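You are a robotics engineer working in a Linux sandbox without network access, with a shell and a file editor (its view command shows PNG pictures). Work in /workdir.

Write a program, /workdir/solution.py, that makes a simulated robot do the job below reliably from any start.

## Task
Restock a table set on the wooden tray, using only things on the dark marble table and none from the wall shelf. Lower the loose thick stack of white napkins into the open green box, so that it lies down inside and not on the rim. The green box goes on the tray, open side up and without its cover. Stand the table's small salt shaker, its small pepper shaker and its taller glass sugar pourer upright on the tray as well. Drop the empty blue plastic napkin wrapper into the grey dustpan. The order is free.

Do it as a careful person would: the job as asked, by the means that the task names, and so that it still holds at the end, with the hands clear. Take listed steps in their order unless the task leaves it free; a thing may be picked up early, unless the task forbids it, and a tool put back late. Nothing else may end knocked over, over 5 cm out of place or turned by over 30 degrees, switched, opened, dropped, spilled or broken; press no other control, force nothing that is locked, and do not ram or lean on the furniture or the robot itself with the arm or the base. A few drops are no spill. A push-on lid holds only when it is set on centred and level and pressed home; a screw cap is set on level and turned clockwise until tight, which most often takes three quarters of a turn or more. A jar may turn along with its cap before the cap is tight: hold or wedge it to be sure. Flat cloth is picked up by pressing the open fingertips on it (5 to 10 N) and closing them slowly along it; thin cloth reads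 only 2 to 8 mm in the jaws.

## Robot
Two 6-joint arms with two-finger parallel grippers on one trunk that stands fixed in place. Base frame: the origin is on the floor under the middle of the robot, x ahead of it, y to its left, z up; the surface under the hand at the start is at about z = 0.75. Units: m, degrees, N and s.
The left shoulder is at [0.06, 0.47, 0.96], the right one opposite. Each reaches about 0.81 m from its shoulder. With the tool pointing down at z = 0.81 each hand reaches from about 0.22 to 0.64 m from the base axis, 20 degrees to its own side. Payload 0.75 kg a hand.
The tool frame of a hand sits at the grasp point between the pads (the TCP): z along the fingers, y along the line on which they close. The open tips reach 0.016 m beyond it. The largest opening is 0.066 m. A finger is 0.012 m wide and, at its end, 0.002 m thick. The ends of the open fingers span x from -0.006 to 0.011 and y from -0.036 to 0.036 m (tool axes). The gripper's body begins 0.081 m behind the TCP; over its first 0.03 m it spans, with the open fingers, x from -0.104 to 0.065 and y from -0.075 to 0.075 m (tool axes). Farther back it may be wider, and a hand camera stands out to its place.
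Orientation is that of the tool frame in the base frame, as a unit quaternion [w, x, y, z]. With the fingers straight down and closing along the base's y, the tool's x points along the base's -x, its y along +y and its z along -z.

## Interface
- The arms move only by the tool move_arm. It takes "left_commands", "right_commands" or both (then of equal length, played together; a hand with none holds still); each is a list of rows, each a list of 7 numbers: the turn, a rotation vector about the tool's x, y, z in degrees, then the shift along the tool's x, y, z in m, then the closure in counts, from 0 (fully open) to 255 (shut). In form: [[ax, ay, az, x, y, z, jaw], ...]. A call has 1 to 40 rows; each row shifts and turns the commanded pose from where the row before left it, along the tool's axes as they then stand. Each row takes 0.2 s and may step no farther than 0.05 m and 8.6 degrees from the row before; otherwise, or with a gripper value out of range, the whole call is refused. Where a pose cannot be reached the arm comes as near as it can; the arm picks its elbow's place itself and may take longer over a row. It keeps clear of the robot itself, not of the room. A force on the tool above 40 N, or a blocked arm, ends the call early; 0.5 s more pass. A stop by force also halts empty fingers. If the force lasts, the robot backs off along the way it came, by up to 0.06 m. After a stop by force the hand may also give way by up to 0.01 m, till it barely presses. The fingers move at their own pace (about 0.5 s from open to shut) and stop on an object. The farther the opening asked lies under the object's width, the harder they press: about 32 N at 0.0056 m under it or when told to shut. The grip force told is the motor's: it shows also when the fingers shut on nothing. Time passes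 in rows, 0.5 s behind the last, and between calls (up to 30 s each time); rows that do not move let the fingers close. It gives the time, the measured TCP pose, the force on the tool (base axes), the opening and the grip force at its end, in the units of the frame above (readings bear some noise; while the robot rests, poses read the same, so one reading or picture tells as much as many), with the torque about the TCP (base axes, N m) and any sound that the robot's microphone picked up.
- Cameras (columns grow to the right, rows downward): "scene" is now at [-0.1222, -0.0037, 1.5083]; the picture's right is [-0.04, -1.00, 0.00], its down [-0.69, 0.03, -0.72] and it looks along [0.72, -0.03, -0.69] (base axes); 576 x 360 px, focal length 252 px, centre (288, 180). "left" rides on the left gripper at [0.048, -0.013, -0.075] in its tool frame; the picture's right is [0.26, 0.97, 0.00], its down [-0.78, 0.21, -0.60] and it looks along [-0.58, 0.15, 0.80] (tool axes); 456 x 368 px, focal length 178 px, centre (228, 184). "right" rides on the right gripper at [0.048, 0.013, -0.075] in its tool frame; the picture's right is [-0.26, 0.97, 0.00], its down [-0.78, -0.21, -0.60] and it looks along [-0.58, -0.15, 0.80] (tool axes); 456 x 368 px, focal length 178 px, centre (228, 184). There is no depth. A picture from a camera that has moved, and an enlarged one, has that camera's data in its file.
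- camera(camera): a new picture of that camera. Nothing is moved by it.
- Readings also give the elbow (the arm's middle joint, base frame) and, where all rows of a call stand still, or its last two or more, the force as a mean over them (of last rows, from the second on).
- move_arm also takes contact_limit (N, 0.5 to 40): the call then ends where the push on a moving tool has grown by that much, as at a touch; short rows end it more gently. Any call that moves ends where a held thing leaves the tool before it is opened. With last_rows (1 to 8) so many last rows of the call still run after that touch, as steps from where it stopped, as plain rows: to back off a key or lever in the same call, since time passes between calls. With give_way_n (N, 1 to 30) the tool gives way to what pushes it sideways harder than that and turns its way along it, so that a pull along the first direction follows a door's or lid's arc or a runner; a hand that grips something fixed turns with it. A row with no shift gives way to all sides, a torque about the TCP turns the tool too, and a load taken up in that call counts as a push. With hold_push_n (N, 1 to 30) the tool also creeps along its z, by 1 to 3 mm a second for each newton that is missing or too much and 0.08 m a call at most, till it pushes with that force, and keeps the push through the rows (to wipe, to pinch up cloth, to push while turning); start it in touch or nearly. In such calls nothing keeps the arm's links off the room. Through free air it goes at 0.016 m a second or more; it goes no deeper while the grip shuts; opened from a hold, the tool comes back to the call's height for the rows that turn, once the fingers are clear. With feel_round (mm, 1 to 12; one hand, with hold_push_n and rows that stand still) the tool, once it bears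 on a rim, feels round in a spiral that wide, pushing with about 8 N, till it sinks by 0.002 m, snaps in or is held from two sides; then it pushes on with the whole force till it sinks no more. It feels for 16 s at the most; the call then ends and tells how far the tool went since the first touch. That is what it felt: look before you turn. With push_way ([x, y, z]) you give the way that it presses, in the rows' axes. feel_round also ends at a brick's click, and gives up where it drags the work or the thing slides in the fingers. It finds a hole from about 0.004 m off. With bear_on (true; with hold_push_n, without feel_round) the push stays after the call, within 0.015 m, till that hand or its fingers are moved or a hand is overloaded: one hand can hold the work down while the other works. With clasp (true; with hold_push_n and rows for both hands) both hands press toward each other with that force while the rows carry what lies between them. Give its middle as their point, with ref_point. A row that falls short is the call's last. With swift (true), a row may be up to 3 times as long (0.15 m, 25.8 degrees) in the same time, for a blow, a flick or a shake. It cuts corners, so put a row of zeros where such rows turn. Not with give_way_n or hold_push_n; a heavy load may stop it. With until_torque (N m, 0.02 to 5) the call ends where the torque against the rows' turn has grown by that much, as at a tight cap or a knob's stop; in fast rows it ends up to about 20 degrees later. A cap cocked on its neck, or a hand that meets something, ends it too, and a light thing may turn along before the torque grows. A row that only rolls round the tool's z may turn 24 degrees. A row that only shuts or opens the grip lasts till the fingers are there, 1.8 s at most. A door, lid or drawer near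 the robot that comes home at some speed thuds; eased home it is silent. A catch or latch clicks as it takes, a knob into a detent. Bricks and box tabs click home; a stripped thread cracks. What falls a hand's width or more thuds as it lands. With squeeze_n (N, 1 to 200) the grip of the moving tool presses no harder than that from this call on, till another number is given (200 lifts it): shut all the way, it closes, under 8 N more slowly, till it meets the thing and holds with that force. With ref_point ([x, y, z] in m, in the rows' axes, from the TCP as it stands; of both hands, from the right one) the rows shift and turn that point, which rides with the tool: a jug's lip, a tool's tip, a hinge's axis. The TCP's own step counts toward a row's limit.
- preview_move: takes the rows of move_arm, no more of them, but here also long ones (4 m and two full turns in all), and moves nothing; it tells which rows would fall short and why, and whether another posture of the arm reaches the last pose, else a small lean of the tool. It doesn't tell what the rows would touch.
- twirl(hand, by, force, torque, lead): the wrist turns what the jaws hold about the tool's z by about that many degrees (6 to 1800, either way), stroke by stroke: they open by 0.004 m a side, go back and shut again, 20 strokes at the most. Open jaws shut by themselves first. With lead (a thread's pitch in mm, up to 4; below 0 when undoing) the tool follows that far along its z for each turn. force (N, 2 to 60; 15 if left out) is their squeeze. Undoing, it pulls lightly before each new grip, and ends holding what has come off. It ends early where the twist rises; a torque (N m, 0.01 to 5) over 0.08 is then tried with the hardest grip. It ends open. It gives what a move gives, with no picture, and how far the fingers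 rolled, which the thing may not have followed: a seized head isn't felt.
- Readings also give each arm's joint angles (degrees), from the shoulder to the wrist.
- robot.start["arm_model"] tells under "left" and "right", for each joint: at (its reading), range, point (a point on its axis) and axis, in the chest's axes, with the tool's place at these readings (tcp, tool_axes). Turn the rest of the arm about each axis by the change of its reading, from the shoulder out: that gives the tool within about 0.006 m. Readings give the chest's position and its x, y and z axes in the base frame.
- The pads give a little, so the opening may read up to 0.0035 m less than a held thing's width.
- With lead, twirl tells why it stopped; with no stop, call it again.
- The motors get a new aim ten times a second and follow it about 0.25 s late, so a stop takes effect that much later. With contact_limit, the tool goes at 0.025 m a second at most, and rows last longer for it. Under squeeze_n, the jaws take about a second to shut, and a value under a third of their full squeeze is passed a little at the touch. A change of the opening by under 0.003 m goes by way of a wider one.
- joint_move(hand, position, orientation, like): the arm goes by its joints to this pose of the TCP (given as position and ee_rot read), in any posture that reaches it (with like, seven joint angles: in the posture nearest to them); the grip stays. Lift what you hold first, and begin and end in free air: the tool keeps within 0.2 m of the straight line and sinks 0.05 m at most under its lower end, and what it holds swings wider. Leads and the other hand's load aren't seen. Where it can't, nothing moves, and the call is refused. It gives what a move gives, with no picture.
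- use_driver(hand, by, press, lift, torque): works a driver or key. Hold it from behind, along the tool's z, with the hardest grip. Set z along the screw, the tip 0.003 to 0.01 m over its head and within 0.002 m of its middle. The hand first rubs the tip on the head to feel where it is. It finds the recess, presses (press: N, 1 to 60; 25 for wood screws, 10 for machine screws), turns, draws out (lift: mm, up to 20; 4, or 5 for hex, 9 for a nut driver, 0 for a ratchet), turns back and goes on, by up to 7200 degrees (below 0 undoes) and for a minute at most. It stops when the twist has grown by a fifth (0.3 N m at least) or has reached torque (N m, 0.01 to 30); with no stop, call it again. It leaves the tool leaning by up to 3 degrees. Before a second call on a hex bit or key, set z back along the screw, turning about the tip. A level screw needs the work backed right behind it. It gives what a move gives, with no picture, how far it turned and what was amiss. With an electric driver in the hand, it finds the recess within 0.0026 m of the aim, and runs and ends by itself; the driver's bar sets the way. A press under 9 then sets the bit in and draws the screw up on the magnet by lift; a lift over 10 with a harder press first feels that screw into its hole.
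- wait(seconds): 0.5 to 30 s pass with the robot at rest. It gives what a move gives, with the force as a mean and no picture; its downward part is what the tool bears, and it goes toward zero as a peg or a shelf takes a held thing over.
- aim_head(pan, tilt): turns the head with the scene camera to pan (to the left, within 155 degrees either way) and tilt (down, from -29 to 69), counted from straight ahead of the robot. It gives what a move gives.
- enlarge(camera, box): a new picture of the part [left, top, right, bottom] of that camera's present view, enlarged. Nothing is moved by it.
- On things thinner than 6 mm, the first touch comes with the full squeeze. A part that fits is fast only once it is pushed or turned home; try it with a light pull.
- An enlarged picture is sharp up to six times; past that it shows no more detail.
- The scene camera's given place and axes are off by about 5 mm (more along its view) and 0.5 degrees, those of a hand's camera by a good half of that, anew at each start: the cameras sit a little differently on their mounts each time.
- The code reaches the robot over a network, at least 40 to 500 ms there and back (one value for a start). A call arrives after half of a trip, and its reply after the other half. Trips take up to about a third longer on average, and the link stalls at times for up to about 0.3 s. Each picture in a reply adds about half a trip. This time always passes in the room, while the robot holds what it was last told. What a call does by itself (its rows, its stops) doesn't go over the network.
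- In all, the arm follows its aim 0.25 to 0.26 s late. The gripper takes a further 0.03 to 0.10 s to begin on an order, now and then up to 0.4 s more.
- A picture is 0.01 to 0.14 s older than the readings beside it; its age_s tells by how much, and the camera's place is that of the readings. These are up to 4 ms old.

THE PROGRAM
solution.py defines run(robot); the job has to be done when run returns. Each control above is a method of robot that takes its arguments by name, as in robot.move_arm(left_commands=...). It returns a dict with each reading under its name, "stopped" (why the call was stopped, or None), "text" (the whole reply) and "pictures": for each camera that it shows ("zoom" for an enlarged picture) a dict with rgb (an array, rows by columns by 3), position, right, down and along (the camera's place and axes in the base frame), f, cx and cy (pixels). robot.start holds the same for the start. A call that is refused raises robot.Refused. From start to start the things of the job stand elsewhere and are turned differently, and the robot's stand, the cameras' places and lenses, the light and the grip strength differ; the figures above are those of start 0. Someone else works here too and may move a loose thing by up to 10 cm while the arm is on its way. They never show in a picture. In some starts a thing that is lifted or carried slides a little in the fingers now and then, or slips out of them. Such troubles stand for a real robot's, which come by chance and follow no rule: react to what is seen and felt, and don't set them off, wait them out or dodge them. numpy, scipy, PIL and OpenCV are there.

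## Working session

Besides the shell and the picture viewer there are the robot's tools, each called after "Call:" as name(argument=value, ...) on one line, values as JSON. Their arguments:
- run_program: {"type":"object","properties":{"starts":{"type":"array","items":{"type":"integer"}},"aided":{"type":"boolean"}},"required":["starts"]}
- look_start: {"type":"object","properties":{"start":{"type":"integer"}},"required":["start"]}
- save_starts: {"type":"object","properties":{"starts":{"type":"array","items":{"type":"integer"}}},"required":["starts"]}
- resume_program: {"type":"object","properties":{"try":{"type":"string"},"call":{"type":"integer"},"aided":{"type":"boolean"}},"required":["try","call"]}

Start 0 reads:
time: 0.0
left_position: [0.3243, 0.143, 1.0001]
left_ee_rot: [-0.003, 0.0, 1.0, 0.004]
left_contact_force: [0.0, -0.4, -0.2]
left_moment: [0.06, 0.0, 0.04]
left_opening: 0.0662
left_grasp_force: 0.0
left_joint angles: [51.1, 12.9, 0.0, 84.6, 0.0, 83.1, 51.0]
left_elbow: [0.1392, 0.3717, 1.2415]
right_position: [0.2659, -0.1163, 1.0945]
right_ee_rot: [-0.002, 0.0, 1.0, -0.005]
right_contact_force: [-0.8, 0.3, -0.4]
right_moment: [0.05, -0.02, -0.01]
right_opening: 0.0658
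right_grasp_force: 0.0
right_joint angles: [59.8, 11.0, 0.0, 69.3, -0.1, 100.4, 59.7]
right_elbow: [0.119, -0.3685, 1.2415]
chest position: [0.0001, 0.0001, 0.9599]
chest axes: [[1.0, 0.0, 0.0], [0.0, 1.0, 0.0], [0.0, 0.0, 1.0]]
head pan, tilt: [-2.5, 43.8]
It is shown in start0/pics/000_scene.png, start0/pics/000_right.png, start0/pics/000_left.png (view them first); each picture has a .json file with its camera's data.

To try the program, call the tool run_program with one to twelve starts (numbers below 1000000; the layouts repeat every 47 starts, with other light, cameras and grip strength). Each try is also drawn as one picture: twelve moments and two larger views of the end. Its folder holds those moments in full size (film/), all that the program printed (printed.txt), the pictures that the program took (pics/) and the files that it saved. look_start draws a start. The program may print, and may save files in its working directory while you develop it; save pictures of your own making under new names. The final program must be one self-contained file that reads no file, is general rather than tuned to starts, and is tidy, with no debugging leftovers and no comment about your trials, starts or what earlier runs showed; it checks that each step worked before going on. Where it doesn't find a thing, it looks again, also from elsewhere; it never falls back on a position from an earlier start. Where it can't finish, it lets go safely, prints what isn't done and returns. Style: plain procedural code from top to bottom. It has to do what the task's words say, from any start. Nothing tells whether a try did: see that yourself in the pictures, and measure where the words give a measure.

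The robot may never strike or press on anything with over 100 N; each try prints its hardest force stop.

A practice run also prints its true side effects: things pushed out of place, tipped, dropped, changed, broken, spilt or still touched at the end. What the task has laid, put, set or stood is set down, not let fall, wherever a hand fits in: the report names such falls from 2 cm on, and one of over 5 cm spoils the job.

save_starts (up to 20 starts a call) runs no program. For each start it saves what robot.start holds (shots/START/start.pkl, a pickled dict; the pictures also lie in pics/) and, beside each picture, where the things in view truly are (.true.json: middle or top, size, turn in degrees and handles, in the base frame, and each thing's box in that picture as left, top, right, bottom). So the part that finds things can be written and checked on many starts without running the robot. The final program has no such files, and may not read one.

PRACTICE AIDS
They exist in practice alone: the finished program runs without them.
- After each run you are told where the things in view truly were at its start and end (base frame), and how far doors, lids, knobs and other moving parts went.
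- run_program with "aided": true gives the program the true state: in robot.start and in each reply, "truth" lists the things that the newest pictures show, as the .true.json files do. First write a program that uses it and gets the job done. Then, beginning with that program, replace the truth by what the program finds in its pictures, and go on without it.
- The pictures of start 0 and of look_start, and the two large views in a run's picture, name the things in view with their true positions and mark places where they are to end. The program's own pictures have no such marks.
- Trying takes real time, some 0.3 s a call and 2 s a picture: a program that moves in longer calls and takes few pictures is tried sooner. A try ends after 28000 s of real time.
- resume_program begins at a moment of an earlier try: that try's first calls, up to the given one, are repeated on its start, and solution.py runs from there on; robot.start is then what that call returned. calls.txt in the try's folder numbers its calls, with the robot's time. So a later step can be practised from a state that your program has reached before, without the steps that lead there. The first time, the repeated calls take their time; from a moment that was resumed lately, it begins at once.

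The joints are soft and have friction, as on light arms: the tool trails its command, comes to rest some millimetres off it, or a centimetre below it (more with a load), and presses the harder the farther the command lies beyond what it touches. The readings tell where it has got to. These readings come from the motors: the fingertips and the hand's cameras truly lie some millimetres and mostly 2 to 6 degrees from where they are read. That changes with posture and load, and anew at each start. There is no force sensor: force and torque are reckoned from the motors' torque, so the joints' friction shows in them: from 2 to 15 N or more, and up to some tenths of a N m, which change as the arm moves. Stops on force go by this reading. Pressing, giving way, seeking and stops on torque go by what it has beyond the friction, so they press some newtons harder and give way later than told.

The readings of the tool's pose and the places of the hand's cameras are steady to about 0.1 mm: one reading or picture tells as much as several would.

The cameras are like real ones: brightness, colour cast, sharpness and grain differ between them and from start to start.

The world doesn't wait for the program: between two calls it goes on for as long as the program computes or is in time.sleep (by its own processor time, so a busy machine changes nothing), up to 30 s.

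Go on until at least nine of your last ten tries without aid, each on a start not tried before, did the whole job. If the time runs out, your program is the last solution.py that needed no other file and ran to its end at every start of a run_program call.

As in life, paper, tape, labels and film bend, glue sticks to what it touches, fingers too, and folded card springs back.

```bash
cd /workdir; ls -laR . | head -50; cat start0/pics/*.json; nproc; free -g; python3 --version; python3 -c "import numpy, scipy, cv2, PIL; print(numpy.__version__, scipy.__version__, cv2.__version__, PIL.__version__)"; pip list 2>/dev/null
```

```text
.:
total 16
drwxr-xr-x  4 agent agent 4096 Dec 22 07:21 .
drwxr-xr-x 22 root  root  4096 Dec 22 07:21 ..
drwxr-xr-x  2 agent agent 4096 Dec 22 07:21 pics
drwxr-xr-x  3 agent agent 4096 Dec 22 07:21 start0

./pics:
total 8
drwxr-xr-x 2 agent agent 4096 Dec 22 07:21 .
drwxr-xr-x 4 agent agent 4096 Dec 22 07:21 ..

./start0:
total 12
drwxr-xr-x 3 agent agent 4096 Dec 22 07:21 .
drwxr-xr-x 4 agent agent 4096 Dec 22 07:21 ..
drwxr-xr-x 2 agent agent 4096 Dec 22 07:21 pics

./start0/pics:
total 712
drwxr-xr-x 2 agent agent   4096 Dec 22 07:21 .
drwxr-xr-x 3 agent agent   4096 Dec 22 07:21 ..
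-rw-r--r-- 1 agent agent    198 Jan  1  1970 000_left.json
-rw-r--r-- 1 agent agent 226634 Jan  1  1970 000_left.png
-rw-r--r-- 1 agent agent    201 Jan  1  1970 000_right.json
-rw-r--r-- 1 agent agent 222078 Jan  1  1970 000_right.png
-rw-r--r-- 1 agent agent    200 Jan  1  1970 000_scene.json
-rw-r--r-- 1 agent agent 253741 Jan  1  1970 000_scene.png
{"position": [0.2768, 0.1306, 1.0739], "right": [-0.2581, 0.9661, 0.0091], "down": [0.7795, 0.2028, 0.5927], "along": [0.5707, 0.1601, -0.8053], "f": 177.5, "cx": 228.0, "cy": 184.0, "age_s": 0.027}{"position": [0.2193, -0.1035, 1.1698], "right": [0.2535, 0.9673, -0.0113], "down": [0.7785, -0.1971, 0.5959], "along": [0.5742, -0.1599, -0.8029], "f": 177.5, "cx": 228.0, "cy": 184.0, "age_s": 0.027}{"position": [-0.1222, -0.0037, 1.5083], "right": [-0.0441, -0.999, 0.0], "down": [-0.6909, 0.0305, -0.7223], "along": [0.7216, -0.0319, -0.6916], "f": 252.3, "cx": 288.0, "cy": 180.0, "age_s": 0.052}2
               total        used        free      shared  buff/cache   available
Mem:               3           0           3           0           0           3
Swap:              0           0           0
Python 3.13.15
2.3.5 1.16.1 4.12.0 12.3.0
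```

View /workdir/start0/pics/000_scene.png

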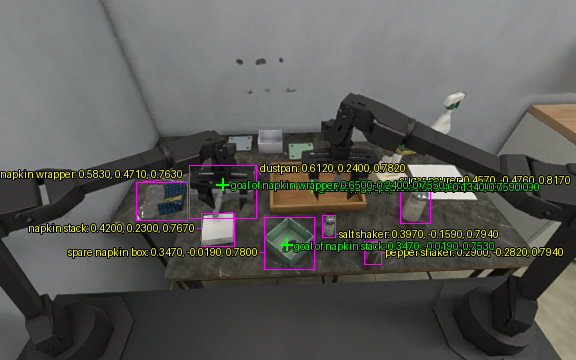

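View /workdir/start0/pics/000_right.png

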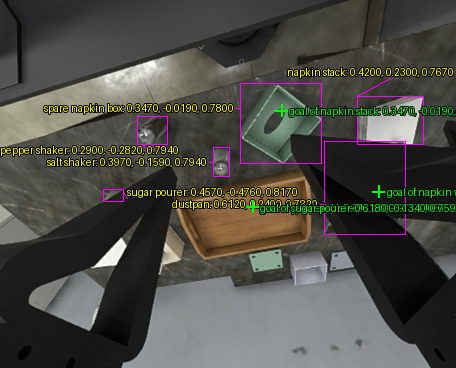

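View /workdir/start0/pics/000_left.png

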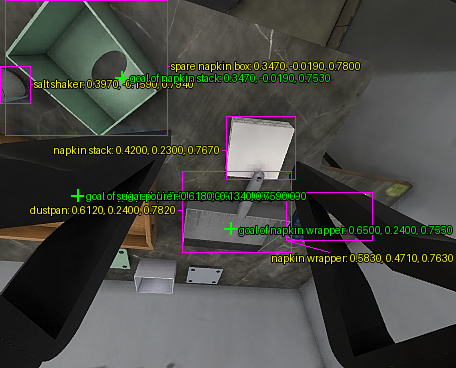

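Call:
save_starts(starts=[0,1,2,3,4,5,6,7,8,9,10,11,12,13,14,15,16,17,18,19])

```text
shots/0: start.pkl, pics/000_scene.true.json, pics/000_right.true.json, pics/000_left.true.json
shots/1: start.pkl, pics/000_scene.true.json, pics/000_right.true.json, pics/000_left.true.json
shots/2: start.pkl, pics/000_scene.true.json, pics/000_right.true.json, pics/000_left.true.json
shots/3: start.pkl, pics/000_scene.true.json, pics/000_right.true.json, pics/000_left.true.json
shots/4: start.pkl, pics/000_scene.true.json, pics/000_right.true.json, pics/000_left.true.json
shots/5: start.pkl, pics/000_scene.true.json, pics/000_right.true.json, pics/000_left.true.json
shots/6: start.pkl, pics/000_scene.true.json, pics/000_right.true.json, pics/000_left.true.json
shots/7: start.pkl, pics/000_scene.true.json, pics/000_right.true.json, pics/000_left.true.json
shots/8: start.pkl, pics/000_scene.true.json, pics/000_right.true.json, pics/000_left.true.json
shots/9: start.pkl, pics/000_scene.true.json, pics/000_right.true.json, pics/000_left.true.json
shots/10: start.pkl, pics/000_scene.true.json, pics/000_right.true.json, pics/000_left.true.json
shots/11: start.pkl, pics/000_scene.true.json, pics/000_right.true.json, pics/000_left.true.json
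shots/12: start.pkl, pics/000_scene.true.json, pics/000_right.true.json, pics/000_left.true.json
shots/13: start.pkl, pics/000_scene.true.json, pics/000_right.true.json, pics/000_left.true.json
shots/14: start.pkl, pics/000_scene.true.json, pics/000_right.true.json, pics/000_left.true.json
shots/15: start.pkl, pics/000_scene.true.json, pics/000_right.true.json, pics/000_left.true.json
shots/16: start.pkl, pics/000_scene.true.json, pics/000_right.true.json, pics/000_left.true.json
shots/17: start.pkl, pics/000_scene.true.json, pics/000_right.true.json, pics/000_left.true.json
shots/18: start.pkl, pics/000_scene.true.json, pics/000_right.true.json, pics/000_left.true.json
shots/19: start.pkl, pics/000_scene.true.json, pics/000_right.true.json, pics/000_left.true.json
```

Call:
look_start(start=1)

```text
time: 0.0
left_position: [0.2612, 0.1266, 1.0908]
left_ee_rot: [-0.002, 0.001, 1.0, 0.004]
left_contact_force: [0.6, -0.6, -0.1]
left_moment: [-0.07, 0.01, -0.01]
left_opening: 0.0659
left_grasp_force: 0.0
left_joint angles: [59.6, 8.5, 0.0, 73.4, 0.0, 98.7, 59.5]
left_elbow: [0.1135, 0.3798, 1.2477]
right_position: [0.272, -0.1016, 1.0623]
right_ee_rot: [-0.003, 0.0, 1.0, -0.005]
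right_contact_force: [0.2, 0.5, 0.8]
right_moment: [-0.05, 0.01, -0.01]
right_opening: 0.0663
right_grasp_force: 0.0
right_joint angles: [60.1, 13.6, 0.0, 71.7, 0.1, 95.4, 60.0]
right_elbow: [0.1221, -0.3613, 1.239]
chest position: [0.0001, -0.0, 0.9602]
chest axes: [[1.0, -0.0002, 0.0], [0.0002, 1.0, 0.0], [0.0, 0.0, 1.0]]
head pan, tilt: [-6.8, 50.5]
pictures: runs/002_start1/pics/000_scene.png, runs/002_start1/pics/000_right.png, runs/002_start1/pics/000_left.png
```

```bash
cd /workdir; ls -R shots/0 runs; cat shots/0/pics/000_scene.true.json; echo; python3 -c "
import pickle
d=pickle.load(open('shots/0/start.pkl','rb'))
for k,v in d.items():
    if k=='pictures':
        for c,p in v.items(): print(c,{a:(b.shape if a=='rgb' else b) for a,b in p.items()})
    else: print(k,repr(v))
"
```

```text
runs:
002_start1

runs/002_start1:
pics

runs/002_start1/pics:
000_left.json
000_left.png
000_right.json
000_right.png
000_scene.json
000_scene.png

shots/0:
pics
start.pkl

shots/0/pics:
000_left.json
000_left.png
000_left.true.json
000_right.json
000_right.png
000_right.true.json
000_scene.json
000_scene.png
000_scene.true.json
{"time_s": 0.0, "things": [{"name": "napkin stack", "centre": [0.42, 0.23, 0.767], "corners": [[0.477, 0.185, 0.783], [0.465, 0.287, 0.772], [0.363, 0.275, 0.763], [0.374, 0.172, 0.784]], "top_z": 0.784, "box": [201, 213, 234, 246]}, {"name": "spare napkin box", "top": [0.347, -0.019, 0.753], "size": [0.111, 0.111], "yaw": -45.0}, {"name": "spare napkin box", "centre": [0.347, -0.019, 0.78], "size": [0.116, 0.116, 0.06], "yaw": -45.0, "tilt": 0, "foot_top_z": [0.75, 0.81], "box": [264, 217, 314, 269]}, {"name": "tray", "top": [0.618, -0.134, 0.759], "size": [0.328, 0.228], "yaw": 90.0}, {"name": "salt shaker", "centre": [0.397, -0.159, 0.794], "size":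 [0.042, 0.042, 0.088], "yaw": -64.0, "tilt": 0, "foot_top_z": [0.75, 0.838], "box": [322, 215, 335, 237]}, {"name": "pepper shaker", "centre": [0.29, -0.282, 0.794], "size": [0.042, 0.042, 0.088], "yaw": 42.0, "tilt": 0, "foot_top_z": [0.75, 0.838], "box": [364, 241, 381, 264]}, {"name": "sugar pourer", "centre": [0.457, -0.476, 0.817], "size": [0.068, 0.068, 0.135], "yaw": 107.0, "tilt": 0, "foot_top_z": [0.75, 0.885], "box": [400, 188, 430, 223]}, {"name": "napkin wrapper", "centre": [0.583, 0.471, 0.763], "corners": [[0.655, 0.404, 0.75], [0.672, 0.562, 0.754], [0.476, 0.55, 0.756], [0.524, 0.389, 0.757]], "top_z": 0.792, "box": [136, 182, 187, 220]}, {"name": "dustpan", "top": [0.65, 0.24, 0.755], "size": [0.143, 0.202], "yaw": 0.0}, {"name": "dustpan", "centre": [0.612, 0.24, 0.782], "size": [0.343, 0.245, 0.064], "yaw": 0.0, "tilt": 0, "foot_top_z": [0.75, 0.814], "handles": [[0.493, 0.24, 0.799]], "box": [189, 165, 256, 218]}]}
stopped None
text 'time: 0.0\nleft_position: [0.3243, 0.143, 1.0001]\nleft_ee_rot: [-0.003, 0.0, 1.0, 0.004]\nleft_contact_force: [0.0, -0.4, -0.2]\nleft_moment: [0.06, 0.0, 0.04]\nleft_opening: 0.0662\nleft_grasp_force: 0.0\nleft_joint angles: [51.1, 12.9, 0.0, 84.6, 0.0, 83.1, 51.0]\nleft_elbow: [0.1392, 0.3717, 1.2415]\nright_position: [0.2659, -0.1163, 1.0945]\nright_ee_rot: [-0.002, 0.0, 1.0, -0.005]\nright_contact_force: [-0.8, 0.3, -0.4]\nright_moment: [0.05, -0.02, -0.01]\nright_opening: 0.0658\nright_grasp_force: 0.0\nright_joint angles: [59.8, 11.0, 0.0, 69.3, -0.1, 100.4, 59.7]\nright_elbow: [0.119, -0.3685, 1.2415]\nchest position: [0.0001, 0.0001, 0.9599]\nchest axes: [[1.0, 0.0, 0.0], [0.0, 1.0, 0.0], [0.0, 0.0, 1.0]]\nhead pan, tilt: [-2.5, 43.8]'
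time 0.0
left_position [0.3243, 0.143, 1.0001]
left_ee_rot [-0.003, 0.0, 1.0, 0.004]
left_contact_force [0.0, -0.4, -0.2]
left_moment [0.06, 0.0, 0.04]
left_opening 0.0662
left_grasp_force 0.0
left_joint angles [51.1, 12.9, 0.0, 84.6, 0.0, 83.1, 51.0]
left_elbow [0.1392, 0.3717, 1.2415]
right_position [0.2659, -0.1163, 1.0945]
right_ee_rot [-0.002, 0.0, 1.0, -0.005]
right_contact_force [-0.8, 0.3, -0.4]
right_moment [0.05, -0.02, -0.01]
right_opening 0.0658
right_grasp_force 0.0
right_joint angles [59.8, 11.0, 0.0, 69.3, -0.1, 100.4, 59.7]
right_elbow [0.119, -0.3685, 1.2415]
chest position [0.0001, 0.0001, 0.9599]
chest axes [[1.0, 0.0, 0.0], [0.0, 1.0, 0.0], [0.0, 0.0, 1.0]]
head pan, tilt [-2.5, 43.8]
scene {'position': array([-0.1222, -0.0037,  1.5083]), 'right': array([-0.0441, -0.999 ,  0.    ]), 'down': array([-0.6909,  0.0305, -0.7223]), 'along': array([ 0.7216, -0.0319, -0.6916]), 'f': 252.3, 'cx': 288.0, 'cy': 180.0, 'age_s': 0.052, 'rgb': (360, 576, 3)}
right {'position': array([ 0.2193, -0.1035,  1.1698]), 'right': array([ 0.2535,  0.9673, -0.0113]), 'down': array([ 0.7785, -0.1971,  0.5959]), 'along': array([ 0.5742, -0.1599, -0.8029]), 'f': 177.5, 'cx': 228.0, 'cy': 184.0, 'age_s': 0.027, 'rgb': (368, 456, 3)}
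left {'position': array([0.2768, 0.1306, 1.0739]), 'right': array([-0.2581,  0.9661,  0.0091]), 'down': array([0.7795, 0.2028, 0.5927]), 'along': array([ 0.5707,  0.1601, -0.8053]), 'f': 177.5, 'cx': 228.0, 'cy': 184.0, 'age_s': 0.027, 'rgb': (368, 456, 3)}
arm_model {'left': {'at': [51.05, 12.89, 0.0, 84.63, 0.02, 83.11, 51.0], 'range': [[-175.0, 175.0], [-104.0, 70.0], [0.0, 0.0], [2.0, 178.0], [-175.0, 175.0], [-105.0, 126.0], [-175.0, 175.0]], 'point': [[0.06, 0.47, -0.048], [0.06, 0.47, 0.0], [0.06, 0.47, 0.0], [0.1386, 0.3728, 0.2792], [0.2632, 0.2186, 0.253], [0.3255, 0.1415, 0.2399], [0.3248, 0.1424, 0.1352]], 'axis': [[0.0, 0.0, -1.0], [0.7777, 0.6286, 0.0], [0.0, 0.0, 0.0], [0.7777, 0.6286, 0.0], [-0.6232, 0.7711, 0.1309], [0.7777, 0.6286, -0.0004], [0.0072, -0.0083, 0.9999]], 'slides': [False, False, False, False, False, False, False], 'tcp': [0.3242, 0.1431, 0.0402], 'tool_axes': [[-1.0, 0.0001, 0.0064], [0.0001, 1.0, 0.0083], [-0.0064, 0.0083, -0.9999]]}, 'right': {'at': [59.83, 10.98, 0.0, 69.25, -0.1, 100.36, 59.73], 'range': [[-175.0, 175.0], [-104.0, 70.0], [0.0, 0.0], [2.0, 178.0], [-175.0, 175.0], [-105.0, 126.0], [-175.0, 175.0]], 'point': [[0.06, -0.47, -0.0481], [0.06, -0.47, 0.0], [0.06, -0.47, 0.0], [0.1181, -0.3701, 0.2832], [0.2172, -0.1997, 0.3171], [0.2667, -0.1145, 0.3341], [0.2663, -0.1155, 0.2293]], 'axis': [[0.0, 0.0, 1.0], [-0.8645, 0.5026, 0.0], [0.0, 0.0, 0.0], [-0.8645, 0.5026, 0.0], [0.4953, 0.852, 0.1696], [-0.8644, 0.5028, -0.0018], [-0.0037, -0.0099, -0.9999]], 'slides': [False, False, False, False, False, False, False], 'tcp': [0.266, -0.1164, 0.1343], 'tool_axes': [[-1.0, -0.0006, 0.0029], [-0.0007, 1.0, -0.0099], [-0.0029, -0.0099, -0.9999]]}}
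```

View /workdir/runs/002_start1/pics/000_scene.png

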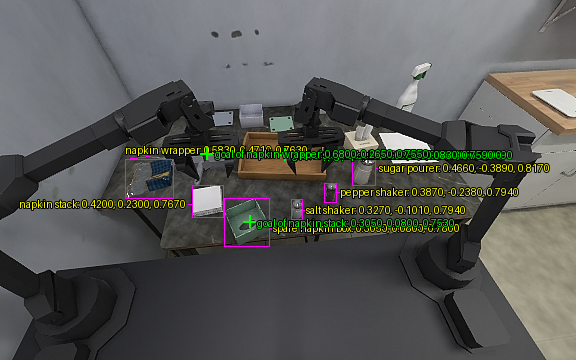

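Call:
save_starts(starts=[20,21,22,23,24,25,26,27,28,29])

```text
shots/20: start.pkl, pics/000_scene.true.json, pics/000_right.true.json, pics/000_left.true.json
shots/21: start.pkl, pics/000_scene.true.json, pics/000_right.true.json, pics/000_left.true.json
shots/22: start.pkl, pics/000_scene.true.json, pics/000_right.true.json, pics/000_left.true.json
shots/23: start.pkl, pics/000_scene.true.json, pics/000_right.true.json, pics/000_left.true.json
shots/24: start.pkl, pics/000_scene.true.json, pics/000_right.true.json, pics/000_left.true.json
shots/25: start.pkl, pics/000_scene.true.json, pics/000_right.true.json, pics/000_left.true.json
shots/26: start.pkl, pics/000_scene.true.json, pics/000_right.true.json, pics/000_left.true.json
shots/27: start.pkl, pics/000_scene.true.json, pics/000_right.true.json, pics/000_left.true.json
shots/28: start.pkl, pics/000_scene.true.json, pics/000_right.true.json, pics/000_left.true.json
shots/29: start.pkl, pics/000_scene.true.json, pics/000_right.true.json, pics/000_left.true.json
```

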